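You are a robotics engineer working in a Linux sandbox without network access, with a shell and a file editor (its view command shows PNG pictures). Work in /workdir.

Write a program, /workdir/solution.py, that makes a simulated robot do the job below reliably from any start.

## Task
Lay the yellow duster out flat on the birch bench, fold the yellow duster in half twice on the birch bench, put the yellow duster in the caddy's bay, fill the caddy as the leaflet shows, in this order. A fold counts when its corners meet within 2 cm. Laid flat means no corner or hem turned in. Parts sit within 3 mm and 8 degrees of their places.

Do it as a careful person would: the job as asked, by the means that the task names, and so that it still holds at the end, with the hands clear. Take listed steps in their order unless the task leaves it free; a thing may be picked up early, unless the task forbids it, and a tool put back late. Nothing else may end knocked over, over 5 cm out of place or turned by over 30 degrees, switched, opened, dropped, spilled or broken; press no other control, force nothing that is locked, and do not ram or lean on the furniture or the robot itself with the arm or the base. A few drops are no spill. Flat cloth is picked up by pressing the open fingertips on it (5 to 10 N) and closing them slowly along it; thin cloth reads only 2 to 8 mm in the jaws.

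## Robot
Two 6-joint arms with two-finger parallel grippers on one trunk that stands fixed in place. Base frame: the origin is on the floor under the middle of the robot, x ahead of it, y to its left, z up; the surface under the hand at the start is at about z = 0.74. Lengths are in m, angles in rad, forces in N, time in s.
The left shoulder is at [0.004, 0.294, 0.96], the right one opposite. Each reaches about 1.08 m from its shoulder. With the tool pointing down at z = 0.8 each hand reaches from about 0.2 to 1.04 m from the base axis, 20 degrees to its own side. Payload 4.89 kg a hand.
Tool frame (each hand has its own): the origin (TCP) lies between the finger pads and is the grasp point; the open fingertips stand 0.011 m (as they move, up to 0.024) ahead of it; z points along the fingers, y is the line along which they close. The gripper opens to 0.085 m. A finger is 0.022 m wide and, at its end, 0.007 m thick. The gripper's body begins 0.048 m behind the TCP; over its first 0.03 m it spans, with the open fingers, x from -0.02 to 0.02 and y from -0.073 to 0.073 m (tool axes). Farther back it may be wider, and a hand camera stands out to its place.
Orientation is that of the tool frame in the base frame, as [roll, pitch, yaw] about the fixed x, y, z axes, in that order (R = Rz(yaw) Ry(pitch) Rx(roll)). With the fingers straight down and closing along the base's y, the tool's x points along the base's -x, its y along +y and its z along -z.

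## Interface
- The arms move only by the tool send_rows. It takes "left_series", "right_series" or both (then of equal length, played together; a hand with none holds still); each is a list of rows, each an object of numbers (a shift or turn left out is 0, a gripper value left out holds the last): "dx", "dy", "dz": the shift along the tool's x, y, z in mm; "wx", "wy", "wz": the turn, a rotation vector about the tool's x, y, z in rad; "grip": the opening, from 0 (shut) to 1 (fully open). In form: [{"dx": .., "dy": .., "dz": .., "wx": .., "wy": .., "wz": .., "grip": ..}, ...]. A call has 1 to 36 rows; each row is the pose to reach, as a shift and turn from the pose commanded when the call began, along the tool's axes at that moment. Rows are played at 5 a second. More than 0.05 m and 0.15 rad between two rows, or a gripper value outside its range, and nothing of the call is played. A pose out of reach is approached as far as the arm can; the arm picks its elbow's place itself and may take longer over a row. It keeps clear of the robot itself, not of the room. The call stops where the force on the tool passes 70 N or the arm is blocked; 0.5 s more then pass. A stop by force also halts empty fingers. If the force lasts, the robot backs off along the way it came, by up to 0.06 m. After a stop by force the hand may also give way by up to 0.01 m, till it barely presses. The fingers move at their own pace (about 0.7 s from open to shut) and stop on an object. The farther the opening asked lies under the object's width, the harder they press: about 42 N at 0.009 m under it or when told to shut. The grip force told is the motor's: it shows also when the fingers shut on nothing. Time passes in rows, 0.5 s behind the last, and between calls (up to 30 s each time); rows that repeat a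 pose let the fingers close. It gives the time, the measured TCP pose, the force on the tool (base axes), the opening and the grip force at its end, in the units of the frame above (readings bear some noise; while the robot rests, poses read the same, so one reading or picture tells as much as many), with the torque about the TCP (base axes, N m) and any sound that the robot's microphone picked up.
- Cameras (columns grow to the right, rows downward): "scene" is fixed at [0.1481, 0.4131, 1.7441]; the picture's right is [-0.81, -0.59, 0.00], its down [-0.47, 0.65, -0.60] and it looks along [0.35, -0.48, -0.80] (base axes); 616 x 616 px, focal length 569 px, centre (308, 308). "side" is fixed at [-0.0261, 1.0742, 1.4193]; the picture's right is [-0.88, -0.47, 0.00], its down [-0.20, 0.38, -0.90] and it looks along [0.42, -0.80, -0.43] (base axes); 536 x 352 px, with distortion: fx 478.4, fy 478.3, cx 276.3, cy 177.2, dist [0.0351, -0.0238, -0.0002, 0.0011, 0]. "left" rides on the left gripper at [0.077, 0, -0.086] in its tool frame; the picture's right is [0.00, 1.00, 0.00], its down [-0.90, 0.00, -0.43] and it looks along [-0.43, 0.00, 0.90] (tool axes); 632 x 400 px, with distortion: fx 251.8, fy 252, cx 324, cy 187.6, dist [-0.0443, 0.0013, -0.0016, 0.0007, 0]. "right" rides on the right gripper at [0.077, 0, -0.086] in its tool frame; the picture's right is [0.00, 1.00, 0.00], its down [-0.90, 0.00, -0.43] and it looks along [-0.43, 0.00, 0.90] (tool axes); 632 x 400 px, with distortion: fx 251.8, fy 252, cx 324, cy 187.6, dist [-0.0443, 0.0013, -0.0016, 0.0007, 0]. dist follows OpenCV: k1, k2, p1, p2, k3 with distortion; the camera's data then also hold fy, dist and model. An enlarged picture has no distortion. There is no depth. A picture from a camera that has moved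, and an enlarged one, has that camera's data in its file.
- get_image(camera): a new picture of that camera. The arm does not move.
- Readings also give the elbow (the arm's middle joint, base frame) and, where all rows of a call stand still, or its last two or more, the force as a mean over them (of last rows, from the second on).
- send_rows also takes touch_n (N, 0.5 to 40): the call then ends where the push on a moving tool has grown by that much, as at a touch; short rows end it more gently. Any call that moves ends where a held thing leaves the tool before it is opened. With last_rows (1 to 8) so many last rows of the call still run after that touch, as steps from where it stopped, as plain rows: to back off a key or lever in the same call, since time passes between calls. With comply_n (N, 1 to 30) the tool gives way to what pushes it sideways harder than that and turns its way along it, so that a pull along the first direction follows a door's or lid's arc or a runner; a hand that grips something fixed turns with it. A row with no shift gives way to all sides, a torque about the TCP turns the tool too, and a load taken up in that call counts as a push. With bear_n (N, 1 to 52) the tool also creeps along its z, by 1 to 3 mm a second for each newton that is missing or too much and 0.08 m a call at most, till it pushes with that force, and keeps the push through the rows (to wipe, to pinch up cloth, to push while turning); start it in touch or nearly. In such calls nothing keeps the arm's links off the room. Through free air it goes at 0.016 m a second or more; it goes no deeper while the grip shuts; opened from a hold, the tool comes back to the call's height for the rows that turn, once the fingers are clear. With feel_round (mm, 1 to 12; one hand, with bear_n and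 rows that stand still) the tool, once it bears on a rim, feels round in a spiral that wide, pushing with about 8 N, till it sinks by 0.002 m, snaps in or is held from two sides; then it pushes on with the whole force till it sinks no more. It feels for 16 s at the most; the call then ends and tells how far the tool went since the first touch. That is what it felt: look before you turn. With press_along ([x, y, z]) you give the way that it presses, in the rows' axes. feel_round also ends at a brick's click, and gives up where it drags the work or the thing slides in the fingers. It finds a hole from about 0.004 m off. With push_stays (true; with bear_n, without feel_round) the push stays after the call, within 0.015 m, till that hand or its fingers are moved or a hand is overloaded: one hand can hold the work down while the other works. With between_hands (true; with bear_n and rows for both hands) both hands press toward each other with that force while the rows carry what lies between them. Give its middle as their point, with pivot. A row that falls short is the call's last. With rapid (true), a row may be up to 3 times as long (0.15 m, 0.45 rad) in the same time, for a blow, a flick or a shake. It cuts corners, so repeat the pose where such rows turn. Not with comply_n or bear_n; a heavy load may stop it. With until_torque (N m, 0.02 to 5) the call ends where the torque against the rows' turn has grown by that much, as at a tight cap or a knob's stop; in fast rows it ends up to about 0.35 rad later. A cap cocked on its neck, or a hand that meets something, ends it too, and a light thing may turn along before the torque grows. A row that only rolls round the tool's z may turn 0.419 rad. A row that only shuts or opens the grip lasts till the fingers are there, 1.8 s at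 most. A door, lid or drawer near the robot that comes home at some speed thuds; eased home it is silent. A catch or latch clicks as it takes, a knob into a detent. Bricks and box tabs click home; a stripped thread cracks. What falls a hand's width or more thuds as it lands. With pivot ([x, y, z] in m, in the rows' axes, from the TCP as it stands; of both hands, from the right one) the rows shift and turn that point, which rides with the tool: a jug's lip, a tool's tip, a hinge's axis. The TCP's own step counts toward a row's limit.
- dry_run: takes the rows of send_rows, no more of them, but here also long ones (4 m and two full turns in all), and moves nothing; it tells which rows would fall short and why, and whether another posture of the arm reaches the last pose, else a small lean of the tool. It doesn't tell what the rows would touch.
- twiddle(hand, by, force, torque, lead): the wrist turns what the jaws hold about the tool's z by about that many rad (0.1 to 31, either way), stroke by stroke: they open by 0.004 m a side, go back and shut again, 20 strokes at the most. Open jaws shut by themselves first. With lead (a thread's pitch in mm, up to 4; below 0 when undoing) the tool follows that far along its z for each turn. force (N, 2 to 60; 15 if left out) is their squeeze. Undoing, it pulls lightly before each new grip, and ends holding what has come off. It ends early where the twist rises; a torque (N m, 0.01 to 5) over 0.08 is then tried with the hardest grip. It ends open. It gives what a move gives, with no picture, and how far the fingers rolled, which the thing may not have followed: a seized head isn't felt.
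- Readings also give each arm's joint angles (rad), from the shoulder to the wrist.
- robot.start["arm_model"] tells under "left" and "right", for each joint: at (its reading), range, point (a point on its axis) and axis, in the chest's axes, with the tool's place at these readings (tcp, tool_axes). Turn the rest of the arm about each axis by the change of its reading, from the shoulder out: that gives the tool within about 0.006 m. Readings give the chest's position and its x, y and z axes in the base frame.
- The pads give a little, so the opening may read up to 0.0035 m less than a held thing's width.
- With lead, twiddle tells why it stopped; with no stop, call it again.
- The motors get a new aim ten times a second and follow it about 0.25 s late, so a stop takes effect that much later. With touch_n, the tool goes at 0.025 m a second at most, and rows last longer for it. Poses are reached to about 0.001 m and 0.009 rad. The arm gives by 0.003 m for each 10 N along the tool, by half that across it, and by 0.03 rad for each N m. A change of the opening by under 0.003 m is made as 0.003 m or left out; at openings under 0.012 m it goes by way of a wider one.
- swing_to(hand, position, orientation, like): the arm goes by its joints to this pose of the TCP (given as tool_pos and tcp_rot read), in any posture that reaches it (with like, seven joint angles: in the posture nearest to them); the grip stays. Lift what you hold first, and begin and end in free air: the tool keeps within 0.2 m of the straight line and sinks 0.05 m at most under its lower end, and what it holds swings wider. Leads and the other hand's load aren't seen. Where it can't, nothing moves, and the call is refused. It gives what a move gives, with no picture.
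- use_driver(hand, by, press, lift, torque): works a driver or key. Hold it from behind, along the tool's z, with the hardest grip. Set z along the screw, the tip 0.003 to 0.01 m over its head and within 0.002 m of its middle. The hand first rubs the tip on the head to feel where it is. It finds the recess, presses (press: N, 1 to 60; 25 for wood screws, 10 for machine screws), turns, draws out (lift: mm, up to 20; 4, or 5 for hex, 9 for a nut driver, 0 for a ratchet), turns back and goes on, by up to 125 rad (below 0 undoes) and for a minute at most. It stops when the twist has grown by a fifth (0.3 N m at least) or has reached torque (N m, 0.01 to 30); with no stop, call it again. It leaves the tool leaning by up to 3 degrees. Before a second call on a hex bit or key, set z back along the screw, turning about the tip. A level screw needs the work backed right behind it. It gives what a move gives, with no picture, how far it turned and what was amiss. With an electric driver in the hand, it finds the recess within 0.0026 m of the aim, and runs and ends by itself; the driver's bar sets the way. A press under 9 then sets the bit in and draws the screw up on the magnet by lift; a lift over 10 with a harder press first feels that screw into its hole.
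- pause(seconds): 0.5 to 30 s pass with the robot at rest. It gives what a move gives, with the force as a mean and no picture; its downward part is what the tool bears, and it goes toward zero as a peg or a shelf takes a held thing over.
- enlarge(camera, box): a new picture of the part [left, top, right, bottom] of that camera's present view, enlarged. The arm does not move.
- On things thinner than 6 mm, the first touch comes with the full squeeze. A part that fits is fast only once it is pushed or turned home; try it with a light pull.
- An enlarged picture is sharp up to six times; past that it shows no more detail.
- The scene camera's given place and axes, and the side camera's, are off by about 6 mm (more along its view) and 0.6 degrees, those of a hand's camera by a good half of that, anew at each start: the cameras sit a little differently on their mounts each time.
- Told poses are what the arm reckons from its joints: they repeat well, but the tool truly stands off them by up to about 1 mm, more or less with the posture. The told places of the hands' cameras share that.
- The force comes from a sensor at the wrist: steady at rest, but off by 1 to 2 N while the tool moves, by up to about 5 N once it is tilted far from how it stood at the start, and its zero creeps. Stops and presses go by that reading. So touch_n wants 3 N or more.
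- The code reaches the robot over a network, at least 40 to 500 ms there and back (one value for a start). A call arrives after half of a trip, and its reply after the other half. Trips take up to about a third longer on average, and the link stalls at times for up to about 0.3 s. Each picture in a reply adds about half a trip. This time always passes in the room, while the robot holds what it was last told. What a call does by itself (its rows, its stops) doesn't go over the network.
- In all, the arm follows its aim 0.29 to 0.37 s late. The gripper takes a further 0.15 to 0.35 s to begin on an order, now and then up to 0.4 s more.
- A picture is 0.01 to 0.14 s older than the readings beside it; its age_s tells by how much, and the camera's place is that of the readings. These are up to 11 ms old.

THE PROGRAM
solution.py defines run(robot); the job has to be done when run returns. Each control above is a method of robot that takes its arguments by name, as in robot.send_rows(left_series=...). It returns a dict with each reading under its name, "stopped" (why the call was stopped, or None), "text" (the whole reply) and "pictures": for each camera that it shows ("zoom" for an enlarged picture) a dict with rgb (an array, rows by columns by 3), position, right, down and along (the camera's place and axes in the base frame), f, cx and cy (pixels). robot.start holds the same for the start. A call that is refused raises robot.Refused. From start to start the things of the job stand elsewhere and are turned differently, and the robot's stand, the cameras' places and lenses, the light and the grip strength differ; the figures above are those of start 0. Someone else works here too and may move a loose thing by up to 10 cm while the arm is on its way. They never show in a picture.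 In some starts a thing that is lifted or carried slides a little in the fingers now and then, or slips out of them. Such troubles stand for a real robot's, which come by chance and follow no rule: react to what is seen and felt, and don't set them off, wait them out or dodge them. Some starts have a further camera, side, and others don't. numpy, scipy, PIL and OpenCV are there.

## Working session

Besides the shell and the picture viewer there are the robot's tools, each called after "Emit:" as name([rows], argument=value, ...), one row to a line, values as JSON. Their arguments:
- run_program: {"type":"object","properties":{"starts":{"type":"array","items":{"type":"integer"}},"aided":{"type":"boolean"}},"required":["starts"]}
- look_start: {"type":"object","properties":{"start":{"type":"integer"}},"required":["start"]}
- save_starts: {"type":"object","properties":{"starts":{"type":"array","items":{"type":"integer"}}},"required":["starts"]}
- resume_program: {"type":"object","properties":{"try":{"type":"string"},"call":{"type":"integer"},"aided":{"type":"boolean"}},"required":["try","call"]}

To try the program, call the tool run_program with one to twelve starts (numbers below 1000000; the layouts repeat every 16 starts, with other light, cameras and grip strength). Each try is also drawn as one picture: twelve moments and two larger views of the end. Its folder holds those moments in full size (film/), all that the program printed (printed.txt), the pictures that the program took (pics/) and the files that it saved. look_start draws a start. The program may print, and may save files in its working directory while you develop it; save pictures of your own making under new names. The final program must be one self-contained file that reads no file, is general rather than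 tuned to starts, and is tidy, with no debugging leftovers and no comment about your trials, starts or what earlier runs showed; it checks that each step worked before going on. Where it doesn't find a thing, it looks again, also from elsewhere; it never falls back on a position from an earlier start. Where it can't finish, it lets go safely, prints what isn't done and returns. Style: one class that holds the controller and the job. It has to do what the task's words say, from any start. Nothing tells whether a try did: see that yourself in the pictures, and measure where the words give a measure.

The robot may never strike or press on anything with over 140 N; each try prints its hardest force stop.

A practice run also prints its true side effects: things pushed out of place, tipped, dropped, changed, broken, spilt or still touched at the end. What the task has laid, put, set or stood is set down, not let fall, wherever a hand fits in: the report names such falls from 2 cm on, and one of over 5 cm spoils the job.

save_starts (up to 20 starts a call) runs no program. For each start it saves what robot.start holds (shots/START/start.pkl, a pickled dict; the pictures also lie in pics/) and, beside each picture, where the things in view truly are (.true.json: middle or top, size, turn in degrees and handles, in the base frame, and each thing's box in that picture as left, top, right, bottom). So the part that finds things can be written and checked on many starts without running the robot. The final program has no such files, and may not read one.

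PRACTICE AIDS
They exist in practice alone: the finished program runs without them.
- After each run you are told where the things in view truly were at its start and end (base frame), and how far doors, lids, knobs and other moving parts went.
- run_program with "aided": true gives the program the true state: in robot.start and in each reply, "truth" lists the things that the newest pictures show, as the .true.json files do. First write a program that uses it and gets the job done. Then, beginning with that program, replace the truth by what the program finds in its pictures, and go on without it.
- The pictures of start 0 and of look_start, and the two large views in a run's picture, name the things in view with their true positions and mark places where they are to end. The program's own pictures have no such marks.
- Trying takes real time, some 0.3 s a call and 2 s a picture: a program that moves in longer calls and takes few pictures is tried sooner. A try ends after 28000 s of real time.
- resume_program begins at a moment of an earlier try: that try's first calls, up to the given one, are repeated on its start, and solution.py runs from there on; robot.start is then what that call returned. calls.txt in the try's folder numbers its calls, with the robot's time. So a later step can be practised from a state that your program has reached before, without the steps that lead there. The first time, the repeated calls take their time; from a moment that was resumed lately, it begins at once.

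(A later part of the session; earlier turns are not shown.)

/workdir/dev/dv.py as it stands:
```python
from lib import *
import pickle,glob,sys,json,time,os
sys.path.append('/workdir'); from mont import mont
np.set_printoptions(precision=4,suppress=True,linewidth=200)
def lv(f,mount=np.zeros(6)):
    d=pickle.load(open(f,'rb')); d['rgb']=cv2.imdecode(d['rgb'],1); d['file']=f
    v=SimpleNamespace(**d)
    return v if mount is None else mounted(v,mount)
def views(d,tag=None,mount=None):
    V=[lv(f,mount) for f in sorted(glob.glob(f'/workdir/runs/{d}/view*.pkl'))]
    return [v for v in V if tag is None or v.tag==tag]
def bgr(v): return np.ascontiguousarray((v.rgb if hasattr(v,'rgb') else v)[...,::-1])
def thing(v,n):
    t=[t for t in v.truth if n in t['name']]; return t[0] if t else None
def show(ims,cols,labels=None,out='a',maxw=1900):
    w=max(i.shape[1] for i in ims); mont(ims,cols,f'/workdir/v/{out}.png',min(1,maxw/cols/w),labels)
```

```bash
cd /workdir/dev; timeout 500 python3 vc.py 6 053_start139 053_start147 | tail -3; grep -n -B6 -A6 "force on the tool" ../runs/053_start138/log.txt | cut -c1-330;  grep -n -B3 -A5 "out of reach" ../runs/053_start144/log.txt | cut -c1-330 | head -30
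```

```text
27-[133 316] pinched [0.0] [0.0] None ['left']
28-[139 329] pinched [0.0] [0.0] None ['left']
29-[154 358] SHAPE it4 stage 0 area 0.872 sides [240 244 277 266] gap 5 skew 10 h90 6 TRUE open 0.87 half 256 quarter 372 top 21 cz 10 bay 0
30-[155 358] hem 0.59 [[0.585, 0.462], [0.317, 0.479]] 0.43212648859633956
31-[155 358] plan cost 0.43212648859633956 splay {'left': 0, 'right': 0.5} first 3.082487009756348 [0.562 0.323 0.746] course 0 E
32-[159 375] pinched [0.0, 0.0024] [0.0, 0.002] None ['left', 'right']
33:[164 386]    ! send_rows ['stopped in row 13 (left hand): the force on the tool passed its limit at 70 N (the readings are from after the stop); the commanded pose is now the measured one']
34-[165 389] pinched [0.0075] [0.0095] None ['left']
35-[167 395]    ! send_rows ["left hand out of reach, approached as far as the arm can: row 15 (row 15: the arm would meet the robot's body; short by 0.002 m and 0.0 rad)"]
36-[171 404] pinched [0.0] [0.0] None ['left']
37-[186 433] SHAPE it5 stage 0 area 0.882 sides [242 247 278 265] gap 7 skew 11 h90 6 TRUE open 0.88 half 258 quarter 374 top 21 cz 10 bay 0
38-[187 433] hem 0.587 [[0.58, 0.47], [0.313, 0.485]] 0.6826310891962537
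39-[187 433] plan cost 0.6826310891962537 splay {'left': 0, 'right': 0.5} first 3.08247258914422 [0.562 0.323 0.746] course 0 E
8-[42 82] plan cost 0.6616355223160287 splay {'left': 0, 'right': 0.25} first -0.29682385523021326 [0.5614 0.399  0.746 ] course 1 E
9-[46 99] pinched [0.002, 0.0024] [0.002, 0.0024] None ['left', 'right']
10-[48 109] stretch 0.15706196102928752 0.22706196102928758 0.2270619610292876
11:[50 112]    ! send_rows ['right hand out of reach, approached as far as the arm can: row 8 (row 8: the arm would meet the other arm; short by 0.018 m and 0.0 rad)']
12:[50 112] TROUBLE the arms were stopped: hand out of reach, approached as far as the arm can: row 8 (row 8: the arm would meet the other arm; short by 0.018 m and 0.0 rad)
13:[54 131]    ! send_rows ['right hand out of reach, approached as far as the arm can: row 14 (row 14: joint 3 at its end (1 is at the shoulder); short by 0.023 m and 0.0 rad)']
14:[56 134]    ! send_rows ['right hand out of reach, approached as far as the arm can: row 4 (row 4: joint 3 at its end (1 is at the shoulder); short by 0.012 m and 0.0 rad)']
15-[68 158] SHAPE it1 stage 0 area 0.285 sides [122  85 189 286] gap 26 skew -23 h90 41 TRUE open 0.30 half 153 quarter 267 top 47 cz 7 bay 0
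16-[69 158]    ! dry_run ['right hand would fall short: row 9 (row 9: the arm would meet the other arm; short by 0.159 m and 0.0 rad; another posture of the arm reaches the last pose)']
17-[69 158] DRY right hand would fall short: row 9 (row 9: the arm would meet the other arm; short by 0.159 m and 0.0 rad; another posture of the arm reaches the last pose)
18-[70 158]    ! dry_run ['right hand would fall short: row 9 (row 9: the arm would meet the other arm; short by 0.159 m and 0.0 rad; another posture of the arm reaches the last pose)']
19-[70 158] DRY right hand would fall short: row 9 (row 9: the arm would meet the other arm; short by 0.159 m and 0.0 rad; another posture of the arm reaches the last pose)
```

View /workdir/v/a.png

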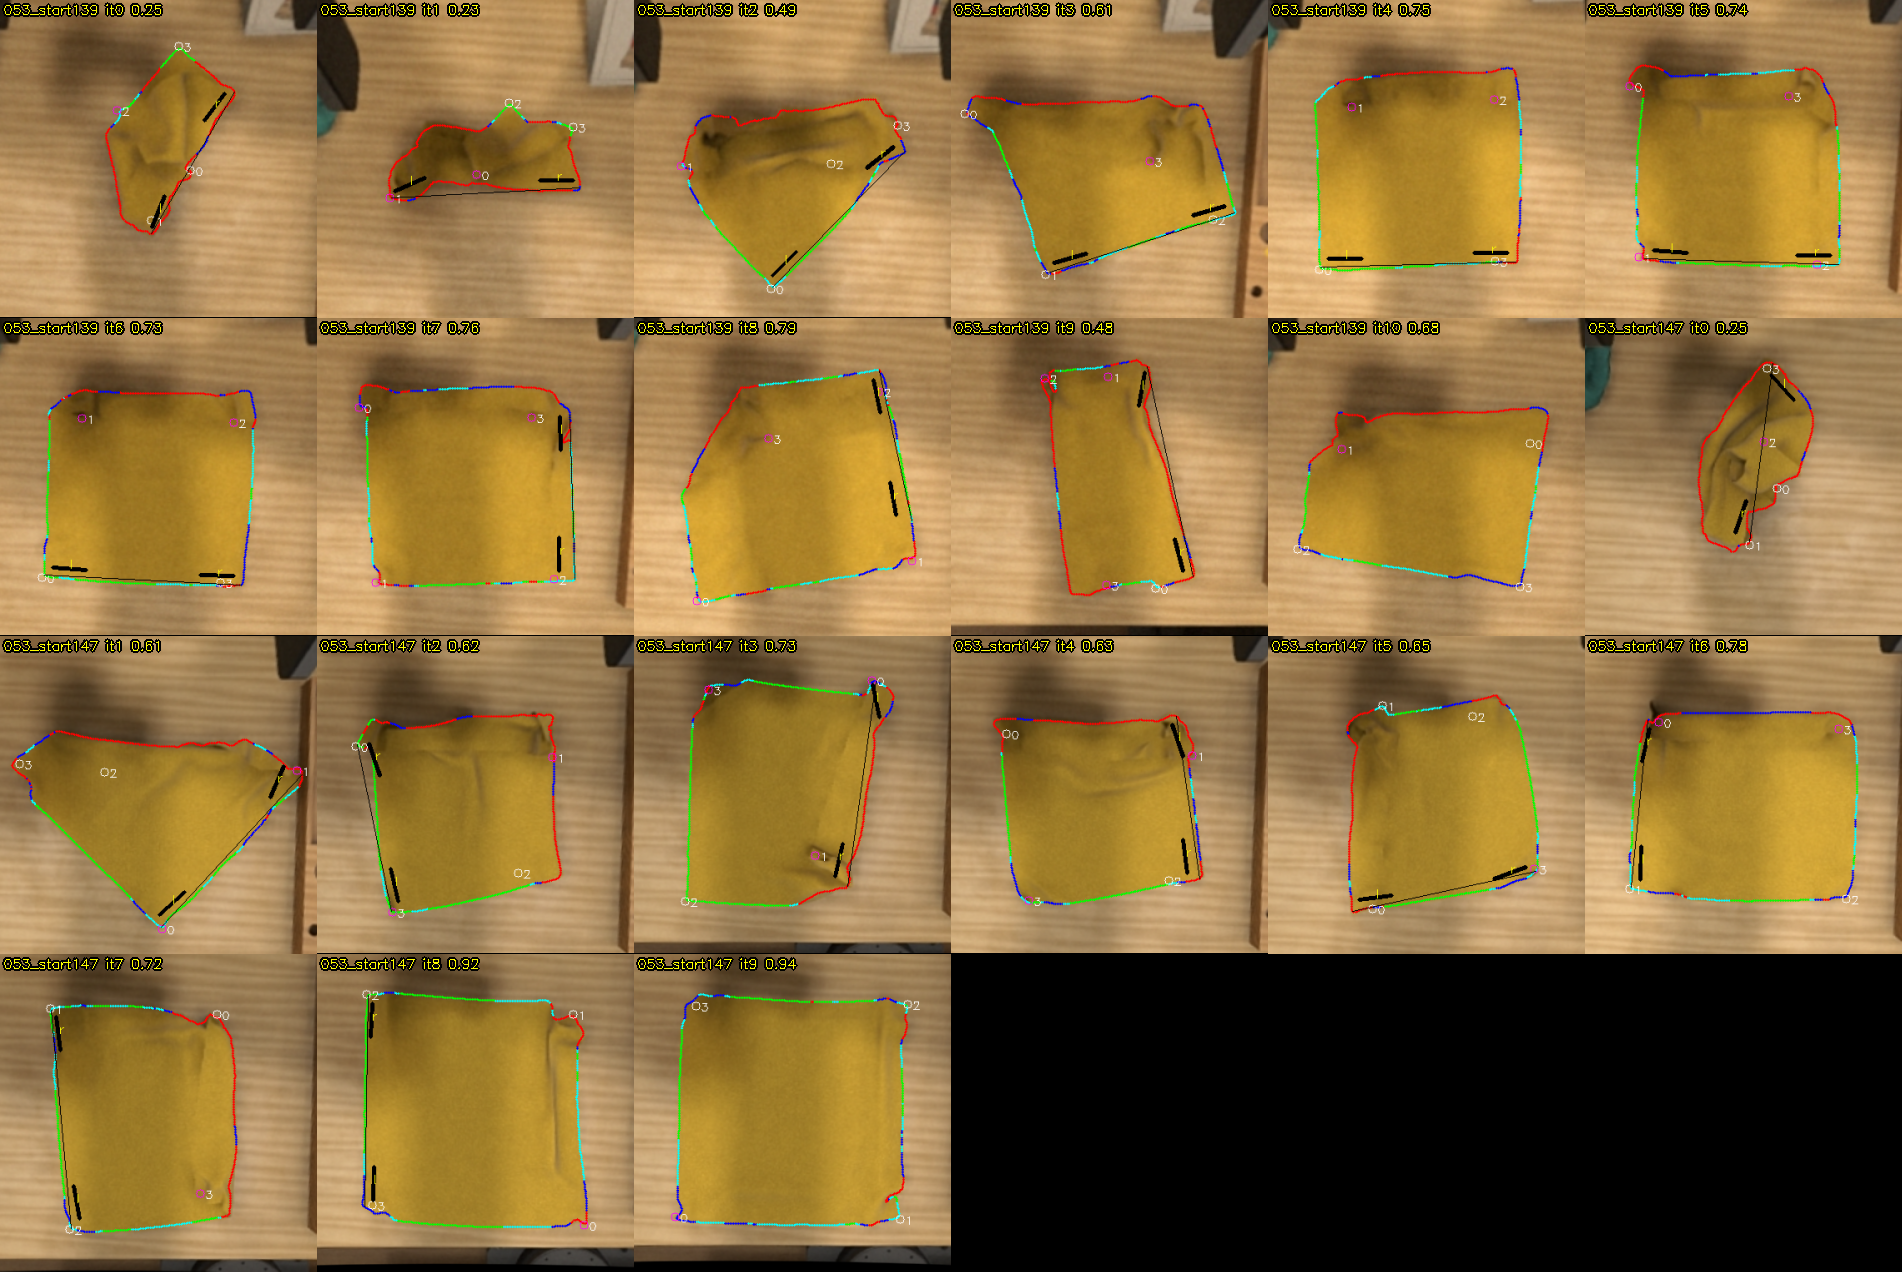

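```bash
cd /workdir/dev; wc -l src/*; cat src/60_cloth.py
```

```text
    24 src/00_head.py
   159 src/10_geom.py
    65 src/20_cam.py
    92 src/25_paint.py
    65 src/27_room.py
   108 src/30_caddy.py
   117 src/35_duster.py
   167 src/40_parts.py
   164 src/50_ctl.py
   215 src/55_room.py
   457 src/60_cloth.py
   283 src/70_fill.py
    43 src/80_job.py
     4 src/90_run.py
  1963 total

    # ------------------------------------------------------------ carrying cloth by pinches

    @staticmethod
    def hands_at(plan, stations):
        """The poses of a plan's hands at stations.

        A station is the place between their fingertips, the heading and length of their line, and their lean backward.
        """
        return {hand: np.array([tip_pose((*((x, y) + side * gap / 2 * way(line)), z), line + plan.twists[hand],
                                         -side * plan.splays[hand] * way(line) - (tilt, 0), 0)
                                for x, y, z, line, gap, tilt in stations])
                for hand, side in zip(HANDS, (1, -1)) if hand in plan.pinches}

    @staticmethod
    def laying(plan, gap):
        """The stations of a plan's course, each given by how far it is before and above the end, and by its lean."""
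        return [(*(plan.end + (-back, 0, up)), plan.line, gap, tilt) for back, up, tilt in plan.course]

    def pinch_choices(self, hand, holds):
        """Places, poses and costs of the ways in which a hand can pinch at one of these holds (place, yaw, cost)."""
        choices = [(at_height(place, BAY_FLOOR if self.in_bay(place) else BENCH), yaw + turn, cost + abs(lean), lean)
                   for place, yaw, cost in holds for turn in (0, np.pi) for lean in (0, -0.25, 0.25, -0.45, 0.45, -0.6, 0.6, -0.75, 0.75)]
        poses = self.unwound(hand, [tip_pose(place + at_height(0.006 * np.sign(lean) * way(yaw), 0.005 + 0.011 * abs(np.sin(lean))),
                                             yaw, lean * way(yaw), PINCH) for place, yaw, _, lean in choices])
        clear = np.minimum(self.clearance(hand, poses, PINCH), self.clearance(hand, raised(poses, 0.06), PINCH)) > 0.004
        return (np.array([choice[0] for choice in choices])[clear], poses[clear],
                np.array([choice[2] for choice in choices])[clear])

    def two_hand_plans(self, holds, ends, folding=False):
        """Ways for the two hands to take cloth by two holds to one of the ends, with their costs.

        An end is the place between the hands, the heading from the first hold to the second, some courses and a cost.
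        While their fingers close, the hands draw nearer so as not to tug at each other's cloth.
        """
        for order in ((0, 1), (1, 0)):
            places, poses, costs = zip(*(self.pinch_choices(hand, holds[number]) for hand, number in zip(HANDS, order)))
            if not all(map(len, poses)):
                continue
            between = None
            for end, line, courses, cost in ends:
                line = line + np.pi * order[1]
                turn = wrap(line - heading(places[0][0] - places[1][0]))
                if abs(turn) > 2.1 or np.sin(line) < -0.4:
                    continue
                between = self.apart(*poses, PINCH, crosswise=True) if between is None else between
                left, right = (np.where(np.abs(poses[k][:, 3] + turn - self.pan(hand, end)) < 2.8, costs[k], np.inf)
                               for k, hand in enumerate(HANDS))
                total = left[:, None] + right + 0.2 * abs(turn) + np.where(between > 0.008, -8 * np.minimum(between, 0.04), np.inf)
                for i, j in zip(*np.unravel_index(np.argsort(total, axis=None)[:8], total.shape)):
                    pinches, pair = {"left": poses[0][i], "right": poses[1][j]}, np.array([places[0][i], places[1][j]])
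                    closing = at_height(across(way([pose[3] for pose in pinches.values()])), 0)
                    nearer = np.clip(length(pair[0] - pair[1]) / 2 - 0.04, 0, PINCH / 2)
                    shifts = nearer * closing * np.sum(closing * unit(pair[::-1] - pair), 1, keepdims=True)
                    span = np.subtract(*(pair + shifts))
                    yield SimpleNamespace(pinches=pinches, shifts=dict(zip(HANDS, shifts)), middle=(pair + shifts).mean(0),
                                          first=heading(span), line=heading(span) + wrap(line - heading(span)), gap=length(span),
                                          end=end, courses=courses, folding=folding, cost=cost + total[i, j])

    def one_hand_plans(self, holds, end, turn, course):
        """Ways for the left hand to take cloth by a hold along a course to an end, turning it on the way."""
        for place, pose, cost in zip(*self.pinch_choices("left", holds)):
            if abs(pose[3] + turn - self.pan("left", end)) < 2.8:
                yield SimpleNamespace(pinches={"left": pose}, shifts={"left": np.zeros(3)}, middle=place, first=0, line=turn, gap=0,
                                      end=end, courses=[course], folding=False, cost=cost + 0.1 * abs(pose[3]))

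    def best_plan(self, plans):
        """The cheapest of these plans for which there is a clear way, or None."""
        clear = (plan for plan in sorted(plans, key=lambda plan: plan.cost)[:60] if plan.cost < np.inf and self.plan_way(plan))
        return next((plan for plan in itertools.islice(clear, 6) if self.within_reach(plan.ways, PINCH)), None)

    @staticmethod
    def spreading(plan):
        """How the hands shift while their fingers open on the cloth: if these open along their line, the inner ones draw it taut."""
        sides = (1, -1) if len(plan.pinches) == 2 else (0,)
        return {hand: (PINCH / 2 + 0.008) * abs(np.sin(plan.twists[hand])) * at_height(side * way(plan.line), np.sin(plan.splays[hand]))
                for hand, side in zip(plan.pinches, sides)}

    def room_to_lay(self, plan, gap):
        """Whether the hands have room to lay the cloth with this gap between them, and to let it go."""
        ways = self.hands_at(plan, self.laying(plan, gap))
        opened = {hand: raised(ways[hand][-1], 1, shift - 0.005 * UP) for hand, shift in self.spreading(plan).items()}
        return self.leeway(ways, 0.02).min() > 0.006 and (plan.folding or self.leeway(opened, PINCH + 0.01).min() > 0.004)

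    def lifts(self, plan):
        """Ways from a plan's pinches to the top of its course: straight up at first, or aslant, or aslant and still leaning."""
        top = self.laying(plan, plan.gap)[0]
        lags = np.linspace(1, 0, 2 + int(abs(plan.line - plan.first) / 0.35))
        stops = self.hands_at(plan, np.linspace((*plan.middle[:2], min(top[2], BENCH + 0.2), plan.first, plan.gap, 0), top, len(lags)))
        for skip, leaning in ((0, 0), (1, 0), (1, 1)):
            lift = {}
            for hand, pinch in plan.pinches.items():
                poses = [tip_pose(backed(pose, -tip_reach(0))[:3], pose[3], (pose + leaning * lag * (pinch - pose))[4:], 0)
                         for pose, lag in zip(stops[hand], lags)]
                lift[hand] = np.array([raised(pinch, 1, plan.shifts[hand] + 0.03 * UP), *poses[skip:]])
            yield lift

    def layings(self, plan):
        """Give a plan one course after the other for which there is room, the hands leaning apart as little as they must."""
        for plan.course in plan.courses:
            lay, free = self.laying(plan, plan.gap), {hand: [] for hand in plan.pinches}
            for splay in (0, 0.25, 0.5, 0.7) if plan.gap else (0,):
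                plan.splays = dict.fromkeys(HANDS, splay)
                for hand, poses in self.hands_at(plan, lay).items():
                    free[hand] += [splay] * int(self.clearance(hand, poses, 0.02).min() > 0.006)
            for splays in sorted(itertools.product(*free.values()), key=sum):
                plan.splays = dict(zip(free, splays))
                if self.room_to_lay(plan, plan.gap):
                    yield self.hands_at(plan, lay[1:])

    def plan_way(self, plan):
        """Complete a plan with a course, and the hands' way from the pinches to that; tells whether one is clear."""
        plan.twists = {hand: pose[3] - plan.first for hand, pose in plan.pinches.items()}
        for lay in itertools.islice(self.layings(plan), 6):
            for plan.lift in self.lifts(plan):
                plan.ways = {hand: np.vstack([poses, lay[hand]]) for hand, poses in plan.lift.items()}
                rows = self.rows_through(plan.ways, 0.24, {hand: poses[0] for hand, poses in plan.ways.items()})
                if self.leeway(rows, 0.012).min() > 0.004:
                    return True
        return False

    def stroke(self, shifts, openings, force=0, wait=3):
        """Shift the hands while the fingers go from one opening to another, pressing with this force."""
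        progress = np.array([0] * wait + [*np.linspace(0, 1, max(round(np.ptp(openings) / 0.005) + 1, 9)), 1, 1])
        rows = {hand: [raised(self.aim[hand], share, shift) for share in [0, *progress[:-1]]] for hand, shift in shifts.items()}
        return self.play(rows, np.interp(progress, (0, 1), openings), **({"bear_n": force} if force else {}))

    def holding(self, hands):
        return [hand for hand in hands if self.width(hand) > 0.0005]

    def pinch(self, plan):
        """Press the open fingertips on the cloth, close them along it and lift it a little; tells whether all hands hold some.

        A pinch that stays wide has caught a bridge of cloth, which is apt to slip; it is made anew.
        """
        hands = list(plan.pinches)
        self.travel({hand: raised(pose, 0.05) for hand, pose in plan.pinches.items()}, PINCH)
        for slide, force, last in ((0, 7, plan.folding), (0.004, 9, False), (-0.003, 6, True)):
            self.lead({hand: raised(plan.pinches[hand], -slide, unit(plan.shifts[hand])) for hand in hands}, 0.08)
            self.stroke({hand: plan.shifts[hand] for hand in hands}, (PINCH, 0), force, 6)
            first = [self.width(hand) for hand in hands]  # dev
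            self.lead({hand: [raised(self.aim[hand], rise) for rise in (0.012, 0.025, 0.025)] for hand in hands}, 0.03)
            self.log('pinched', first, [self.width(hand) for hand in hands], None, hands)  # dev
            hands = [hand for hand in hands if not 0.0012 < self.width(hand) < (0.016 if last else 0.0065)]
            if not hands:
                return True
            hands = list(plan.pinches) if last else hands
            self.lead({hand: raised(self.aim[hand], -0.023) for hand in hands}, 0.06)
            self.let_go({hand: -plan.shifts[hand] for hand in hands}, 0.07 if last else 0.01)
            if last:
                return False

    def let_go(self, shifts, rise=0.07):
        """Spread the pinched cloth flat under the fingertips, and lift the hands off it."""
        self.stroke(shifts, (0, PINCH + 0.01), 6)
        self.lead({hand: raised(self.aim[hand], rise) for hand in shifts}, 0.1)

    def stretch(self, plan):
        """Draw the hanging cloth taut between the hands."""
        gaps = [gap for gap in np.arange(plan.gap, min(plan.gap + 0.25, 1.3 * DUSTER), 0.01) if self.room_to_lay(plan, gap)]
        if len(gaps) > 1:
            self.move(self.hands_at(plan, self.laying(plan, max(gaps))[:1]), 0.012, touch_n=3)
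            self.log('stretch', plan.gap, max(gaps), length(self.tips("left") - self.tips("right")))  # dev
            plan.gap = max(length(self.tips("left") - self.tips("right")) - 0.006, plan.gap)
            self.move(self.hands_at(plan, self.laying(plan, plan.gap)[:1]), 0.05)

    def carry(self, plan):
        """Pinch the cloth, lift it, lay it down and let it go; tells whether the hands got hold of it."""
        hands = list(plan.pinches)
        self.note(pinches=plan.pinches, **getattr(plan, 'notes', {}))  # dev
        self.log('plan', 'cost', plan.cost, 'splay', plan.splays, 'first', plan.first, plan.end, 'course', plan.courses.index(plan.course), 'F' if plan.folding else 'r' if len(hands) == 1 else 'X' if plan.cost > 5 else 'E')  # dev
        if not self.pinch(plan):
            return False
        self.lead(plan.lift, 0.14)
        if len(self.holding(hands)) == 2 and not plan.folding:
            self.stretch(plan)
        stations = self.laying(plan, plan.gap)[1:]
        self.lead(self.hands_at(plan, stations if self.holding(hands) == hands else stations[-2:]), 0.12)
        self.duster = plan.end[:2] - (0.4 * min(plan.course[0][1], DUSTER), 0)
        if plan.folding:
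            self.set_grip(hands, [0.016] * 3)
            self.lead({hand: backed(self.aim[hand], 0.05) for hand in hands}, 0.06)
        else:
            self.let_go(self.spreading(plan))
        return True

    def leave_cloth(self):
        """After a mishap, lay what the hands hold on the free part of the bench, and lift them clear."""
        self.aim = {hand: self.measured(hand) for hand in HANDS}
        hands = [hand for hand in HANDS if self.opening[hand] == 0]
        if hands:
            middle = np.mean([self.tips(hand) for hand in hands], 0)
            end = np.array([self.corner[0] + 0.28, self.lane(0.3, DUSTER), BENCH + 0.02])
            stops = [middle + (0.03, 0, 0.04), at_height(middle + (0.06, 0, 0), BENCH + 0.3), end + (-0.15, 0, 0.28), end]
            starts = dict(self.aim)
            for stop in stops:
                self.move({hand: raised(starts[hand], 1, stop - middle) for hand in hands}, 0.12, **({"touch_n": 8} if stop is end else {}))
            self.set_grip(hands, [0.03] * 3)
            self.duster = end[:2] - (0.08, 0)
        self.move({hand: raised(self.aim[hand], np.clip(BENCH + 0.15 - self.aim[hand][2], 0, 1)) for hand in HANDS}, 0.1)

    # ------------------------------------------------------------ laying the duster flat

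    def see_duster(self):
        """Find the duster, look at it from four sides and trace it; the caddy is sighted on the way."""
        for near in (self.duster, *(self.corner + offset for offset in ((0.22, 0.9), (0.22, 0.45), (0.45, 0.9)))):
            self.face("left", at_height(near, BENCH), 0.46)
            grid = plan_grid(near - 0.32, near + 0.32, 0.002)
            cells = grid[largest_patch(ndimage.binary_closing(duster_cover(self.look("left"), grid, BENCH) > 0.4, iterations=2))]
            if len(cells) > 1500:
                break
        else:
            raise RuntimeError("the duster isn't to be seen")
        if near[1] < self.caddy[1] + 0.4:
            self.sight_caddy(self.look("left", box_round(on_caddy(self.caddy, DOT_PLACES.mean(0)), (0.15, 0.15, 0))))
        low, high = cells.min(0) - 0.015, cells.max(0) + 0.015
        self.duster = (low + high) / 2
        floor = BAY_FLOOR if self.in_bay(self.duster) else BENCH
        half = (high - low) / 2
        views = self.look_round("left", at_height(self.duster, floor + 0.01), (*half, 0.01), np.clip(2.7 * half.max(), 0.3, 0.43),
                                0.27 * way(np.radians([0, 90, 180, 270])))
        return trace_duster(views, plan_grid(low - 0.01, high + 0.01, 0.001), floor)

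    def in_bay(self, places):
        offsets = turned(places - on_caddy(self.caddy, BAY_MIDDLE)[:2], -self.caddy[2])
        return np.all(np.abs(offsets) < np.add(BAY_HALF, 0.003))

    def lane(self, depth, width):
        """The y of the freest strip of bench of this size along its front edge, rather near the right arm."""
        places = self.corner[1] + np.arange(0.72, 1.12, 0.005)
        strips = places[:, None, None] * (0, 1) + plan_grid((0, -width / 2), (depth + 0.01, width / 2 + 0.001), width / 20).reshape(-1, 2)
        points = at_height(strips + (self.corner[0], 0), BENCH + 0.003)
        gaps = np.min([self.room_gap(points), box_gap(points, at_height(self.caddy, BENCH), self.caddy[2], [*CADDY_HALF, 1])], (0, 2))
        return places[np.argmin(25 * np.maximum(0.045 - gaps, 0) + places)]

    def over_edge(self, hang, overturning, tilt=0.0, height=0.006):
        """Ends for cloth that hangs down so far: it is hung before the bench and drawn up over the edge, which turns its hem out.

        Their courses begin with the one that is farthest from the edge. Laying it on its other face costs something.
        """
        ends = []
        for short, aside in itertools.product((0, 0.025, 0.05, 0.08), (0, 0.02)):
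            depth = hang + 0.025 - short
            end = np.array([self.corner[0] + depth, self.lane(depth + 0.015, DUSTER + 0.02) + aside, BENCH + height])
            courses = [[(depth - 0.06, hang + 0.01, lean), (depth + clear, hang + 0.01, lean), (depth + clear, 0.055, lean),
                        (depth - 0.05, 0.045, max(lean / 2, tilt)), (0.04, 0.022, tilt), (0, 0, tilt)]
                       for clear, lean in ((0.045, 0.4), (0.04, 0.7), (0.025, 0.5), (0.02, 0.2))]
            ends += [(end, line, courses, 15 * short + 10 * aside + cost) for line, cost in ((np.pi / 2, 0), (-np.pi / 2, overturning))]
        return ends

    @staticmethod
    def holds_at(duster, point, sense, deeper):
        """Ways to pinch the cloth along its outline, just after a point of that (sense 1) or just before it (-1)."""
        holds = []
        for skip, cost in ((0.01, 0), (0.03, 0.8), (0.05, 1.1)):
            first, last = np.take(duster.outline, sorted(point + sense * round(run / STRIDE) for run in (skip, skip + PINCH)), 0, mode="wrap")
            inward = across(unit(last - first))
            holds += [((first + last) / 2 + (0.012 + deeper + 0.02 * abs(turn)) * inward, heading(inward) + turn, cost + 2 * abs(turn))
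                      for turn in (0, -0.4, 0.4)]
        return holds

    def spread(self, duster, deeper):
        """Take the duster by the ends of its best hem and lay it down anew; else pull it to where both hands reach it."""
        for score, first, last in find_hems(duster):
            hang = np.hypot(DUSTER - 0.012, 0.7 * max(DUSTER - length(duster.outline[last] - duster.outline[first]), 0))
            holds = self.holds_at(duster, first, 1, deeper), self.holds_at(duster, last, -1, deeper)
            plan = self.best_plan(self.two_hand_plans(holds, self.over_edge(hang, 6 if duster.share < MOSTLY_OPEN else np.inf)))
            self.log('hem', round(score, 3), duster.outline[[first, last]].round(3).tolist(), plan and plan.cost)  # dev
            if plan:
                plan.notes = dict(hem=[(duster.outline[first],), (duster.outline[last],)])  # dev
                return self.carry(plan)
        angles, inward = corner_angles(duster.outline)
        end = np.array([self.corner[0] + 0.27, self.lane(0.27, 0.2), BENCH + 0.006])
        for point in np.argsort(angles + 30 * duster.thickness)[::4]:
            holds = self.holds_at(duster, point, 1, deeper) + self.holds_at(duster, point, -1, deeper)
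            plan = self.best_plan(self.one_hand_plans(holds, end, wrap(np.pi - inward[point]), [(0.18, 0.3, 0), (0.04, 0.022, 0), (0, 0, 0)]))
            if plan:
                return self.carry(plan)
        raise RuntimeError("the duster lies where no hand can take it")

    def tug(self, first, second, inward, reach):
        """Press the fingertips on the cloth next to two places, and draw each away from the other."""
        along = unit(second - first)
        holds = [[(place + inward + side * (0.01 + PINCH / 2) * along, heading(across(along)), 0)] for place, side in ((first, 1), (second, -1))]
        plans = [plan for plan in self.two_hand_plans(holds, [(first, heading(along), None, 0)]) if plan.cost < np.inf]
        if plans:
            plan = min(plans, key=lambda plan: plan.cost)
            self.travel({hand: raised(pose, 0.03) for hand, pose in plan.pinches.items()}, PINCH)
            self.lead(plan.pinches, 0.08)
            self.stroke({hand: -reach * unit(shift) for hand, shift in plan.shifts.items()}, (PINCH, PINCH), 6, 5)
            self.lead({hand: raised(self.aim[hand], 0.04) for hand in HANDS}, 0.1)
        self.log('tug', reach, len(plans))  # dev

    def smooth(self, duster):
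        """Press the corners of the open duster flat, and draw its near and its far hem taut."""
        for first, second in duster.corners[np.argsort(duster.corners[:, 0])].reshape(2, 2, 2):
            self.tug(first, second, 0.012 * unit(2 * duster.corners.mean(0) - first - second), 0.016)

    def square(self, duster):
        """Draw the open duster out along its shorter diagonal, for the corners of a rhombus wouldn't meet."""
        first, second = duster.tips[int(duster.skew > 0)::2]
        self.tug(first + 0.008 * unit(second - first), second + 0.008 * unit(first - second), 0, abs(duster.skew) / 4 + 0.001)

    # ------------------------------------------------------------ folding the duster and putting it away

    def fold_once(self, duster, deeper):
        """Halve the open duster: pinch it at the ends of the fold, lift it and lay it down with its hems toward the robot."""
        middles = (duster.corners + np.roll(duster.corners, 1, 0)) / 2
        ends, plans = self.over_edge(DUSTER / 2 + 0.01, 0, 0.6, 0.012)[:8], []
        for line in (middles[::2], middles[1::2]):
            holds = [[(place + (0.017 + deeper) * unit(other - place), heading(other - place), 0)] for place, other in (line, line[::-1])]
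            plans += self.two_hand_plans(holds, ends, folding=True)
        plan = self.best_plan(plans)
        if not plan:
            raise RuntimeError("the hands have no room to fold the duster")
        return self.carry(plan)

    def beyond_end(self, places):
        return places[..., 1] - self.corner[1] - BENCH_SIZE[1]

    def overhangs(self, corners, outward):
        """Whether the folded duster's left side stands out over the bench's left end as it should."""
        return 0 < corners[1, 0] - self.corner[0] < 0.09 and abs(self.beyond_end(corners[1]) - OVERHANG) < 0.008 and abs(outward[0]) < 0.1

    def slide_out(self, corners, outward):
        """Press the fingertips on the folded duster and slide it partly over the bench's left end."""
        places = corners[:2].mean(0) - (OVERHANG + 0.024) * outward, self.corner + (0.105, BENCH_SIZE[1] - 0.022)
        start, end = (tip_pose(at_height(place, BENCH + 0.008), yaw, (0, 0), OPEN) for place, yaw in zip(places, (heading(outward), np.pi / 2)))
        self.log('plan', 's')  # dev
        self.travel({"left": raised(start, 0.04)}, OPEN)
        self.lead({"left": start}, 0.08)
        self.play({"left": [start] * 5 + [*self.rows_through({"left": end}, 0.09)["left"], end]}, bear_n=4)
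        self.lead({"left": raised(self.aim["left"], 0.06)}, 0.12)
        self.duster = self.duster + end[:2] - start[:2]

    def take_edge(self, place, outward, thickness):
        """Take the overhanging cloth by its faces, next to a place of its edge; tells whether the hand holds all its layers.

        The cloth droops, so the lower finger comes up from beside the bench.
        """
        lean, opening, yaw = 1.0, 0.047 + thickness, heading(outward) - np.pi / 2
        tip = at_height(place - (self.beyond_end(place) - OVERHANG + BITE) * outward, BENCH + 0.006)
        lower = tip + at_height(0.004 * outward, -0.037)
        wide = tip_pose(lower + opening / 2 * at_height(-np.cos(lean) * outward, np.sin(lean)), yaw, -lean * outward, opening)
        self.travel({"left": backed(wide, 0.04)}, opening)
        self.lead({"left": wide}, 0.06)
        self.peek('wide')  # dev
        self.stroke({"left": (tip_pose(tip, yaw, -lean * outward, 0) - wide)[:3]}, (opening, 0), wait=1)
        self.log('pinched', [self.width('left')] * 2)  # dev
        self.peek('held')  # dev
        if self.width("left") < thickness / 6:
            self.leave_edge()
            return False
        return True

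    def leave_edge(self):
        """Open the leaning hand's upper finger, and draw the lower one out from under the cloth."""
        closing = axes_of(self.aim["left"])[:, 1]
        self.stroke({"left": 0.005 * np.sign(closing[2]) * closing}, (0, 0.016), wait=0)
        clear = backed(self.aim["left"], 0.035)
        self.lead({"left": [clear, raised(clear, 0.04)]}, 0.06)

    def fold_again(self, corners, outward):
        """Take the halved duster's overhanging end, next to its loose corners, and turn it over onto the other end."""
        inset = -0.038 * across(outward)
        self.log('plan', 'G')  # dev
        if not self.take_edge(corners[1] + inset, outward, 0.007):
            return False
        start = self.tips("left")
        goal = at_height(corners[2] + inset + ((corners[1] - start[:2]) @ outward + 0.005) * outward, BENCH + 0.012)
        self.lead({"left": [tip_pose(start + (goal - start) * (1 - np.cos(angle)) / 2 + 0.095 * np.sin(angle) * UP, self.aim["left"][3],
                                     np.interp(angle, (0.45, 2.7), (-1.0, 0.9)) * outward, 0) for angle in np.linspace(0, np.pi, 13)[1:]]}, 0.09)
        self.peek('laid')  # dev
        self.leave_edge()
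        self.duster = corners[2:].mean(0) + DUSTER / 4 * outward
        return True

    def way_into_bay(self):
        """The best poses by which the left hand draws the hanging duster over the bay's rim and lays it in the bay."""
        hang, bay, ways = DUSTER / 2 - BITE, on_caddy(self.caddy, BAY_MIDDLE)[:2], []
        for drag, side, tilt, up in itertools.product(self.caddy[2] + np.arange(4) * np.pi / 2, (-1, 1), (0.6, 0.45, 0.3), (0.012, 0.018)):
            course = ((0.19, hang + 0.05, 0), (0.12, hang, tilt / 3), (0.06, 0.07, tilt), (0.02, 0.02 + up, tilt), (0, up, tilt))
            poses = self.unwound("left", [tip_pose(at_height(bay + (hang - DUSTER / 4 - 0.006 - back) * way(drag), BAY_FLOOR + height),
                                                   drag + side * np.pi / 2, -lean * way(drag), 0) for back, height, lean in course])
            tail = bay + turned(plan_grid((-0.16, -0.08), (-0.09, 0.081), 0.02).reshape(-1, 2), drag)
            room = self.room_gap(at_height(tail, BENCH + 0.065)).min()
            if min(self.leeway({"left": poses}, 0.02).min(), room - 0.006) > 0.004:
                ways.append((50 * up - tilt + 0.05 * side + 0.1 * abs(poses[0][3]) - 20 * min(room, 0.03), poses))
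        for _, poses in sorted(ways, key=lambda choice: choice[0]):
            if self.within_reach({"left": poses}, 0.02):
                self.log('bay', _, poses[-1], len(ways))  # dev
                return poses
        raise RuntimeError("the hand has no room to put the duster in the bay")

    def stow(self, corners, outward):
        """Take the folded duster by its overhanging fold, and lay it in the bay."""
        self.log('plan', 'B')  # dev
        if not self.take_edge(corners[:2].mean(0), outward, 0.018):
            return False
        self.lead({"left": [tip_pose(self.tips("left") + at_height(-back * outward, up), self.aim["left"][3], -lean * outward, 0)
                            for back, up, lean in ((0, 0.04, 0.9), (0.03, 0.12, 0.3), (0.05, 0.22, 0))]}, 0.12)
        self.duster = corners.mean(0)
        dots = on_caddy(self.caddy, DOT_PLACES.mean(0))
        self.face("left", dots + (0, 0.16, 0), 0.44)
        if not self.sight_caddy(self.look("left", box_round(dots, (0.15, 0.15, 0)))):
            self.log('TROUBLE caddy unseen')  # dev
            self.find_caddy("right")
            self.travel({"right": self.parked("right")})
        if not self.holding(["left"]):
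            self.set_grip(["left"], [PINCH])
            return False
        poses = self.way_into_bay()
        self.travel({"left": raised(poses[0], 0.06)})
        self.lead({"left": poses}, 0.1)
        self.peek('bay')  # dev
        self.leave_edge()
        self.duster = on_caddy(self.caddy, BAY_MIDDLE)[:2]
        return True

    def shows(self, duster, steps):
        """Whether the duster looks as it should after so many of its steps: laid flat, folded, folded again, put in the bay."""
        if not steps:
            return True
        shares, short, long, gap = LOOKS[steps - 1]
        pairs = zip((duster.share, duster.sides[0], duster.sides[1]), (shares, short, long))
        droop = 0.03 * (steps > 1 and self.beyond_end(duster.corners).max() > 0)
        return (all(low - droop < np.min(values) and np.max(values) < high for values, (low, high) in pairs)
                and duster.gap < gap + droop and all(self.in_bay(corner) == (steps == 4) for corner in duster.tips))

    def do_duster(self):
        """Lay the duster flat, fold it twice and put it in the bay, anew where a step turns out badly; tells how many steps are done."""
        steps = strokes = misses = 0
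        for rounds_left in range(ROUNDS, -1, -1):
            try:
                self.tag = 'it%d' % (ROUNDS - rounds_left)  # dev
                duster = self.see_duster()
                steps = next(number for number in (steps + 1, steps, 0) if self.shows(duster, number))
                if self.shape_log(duster, steps): break  # dev
                if steps == 4 or not rounds_left:
                    break
                if steps < 2 and not strokes and duster.share > 0.925 and duster.gap < 0.02:
                    self.smooth(duster)
                    steps, strokes = 0, 1
                elif steps == 1 and strokes < 3 and abs(duster.skew) > 0.0065:
                    self.square(duster)
                    steps, strokes = 0, strokes + 1
                elif steps < 2:
                    deeper, strokes = 0.006 * (misses % 3), 0
                    misses = 0 if (self.fold_once if steps else self.spread)(duster, deeper) else misses + 1
                else:
                    folded = from_left(duster.corners, DUSTER / (steps - 1))
                    (self.slide_out if not self.overhangs(*folded) else self.fold_again if steps == 2 else self.stow)(*folded)
            except RuntimeError as trouble:
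                self.log('TROUBLE', trouble)  # dev
                self.leave_cloth()
                misses += 1
        return steps
```

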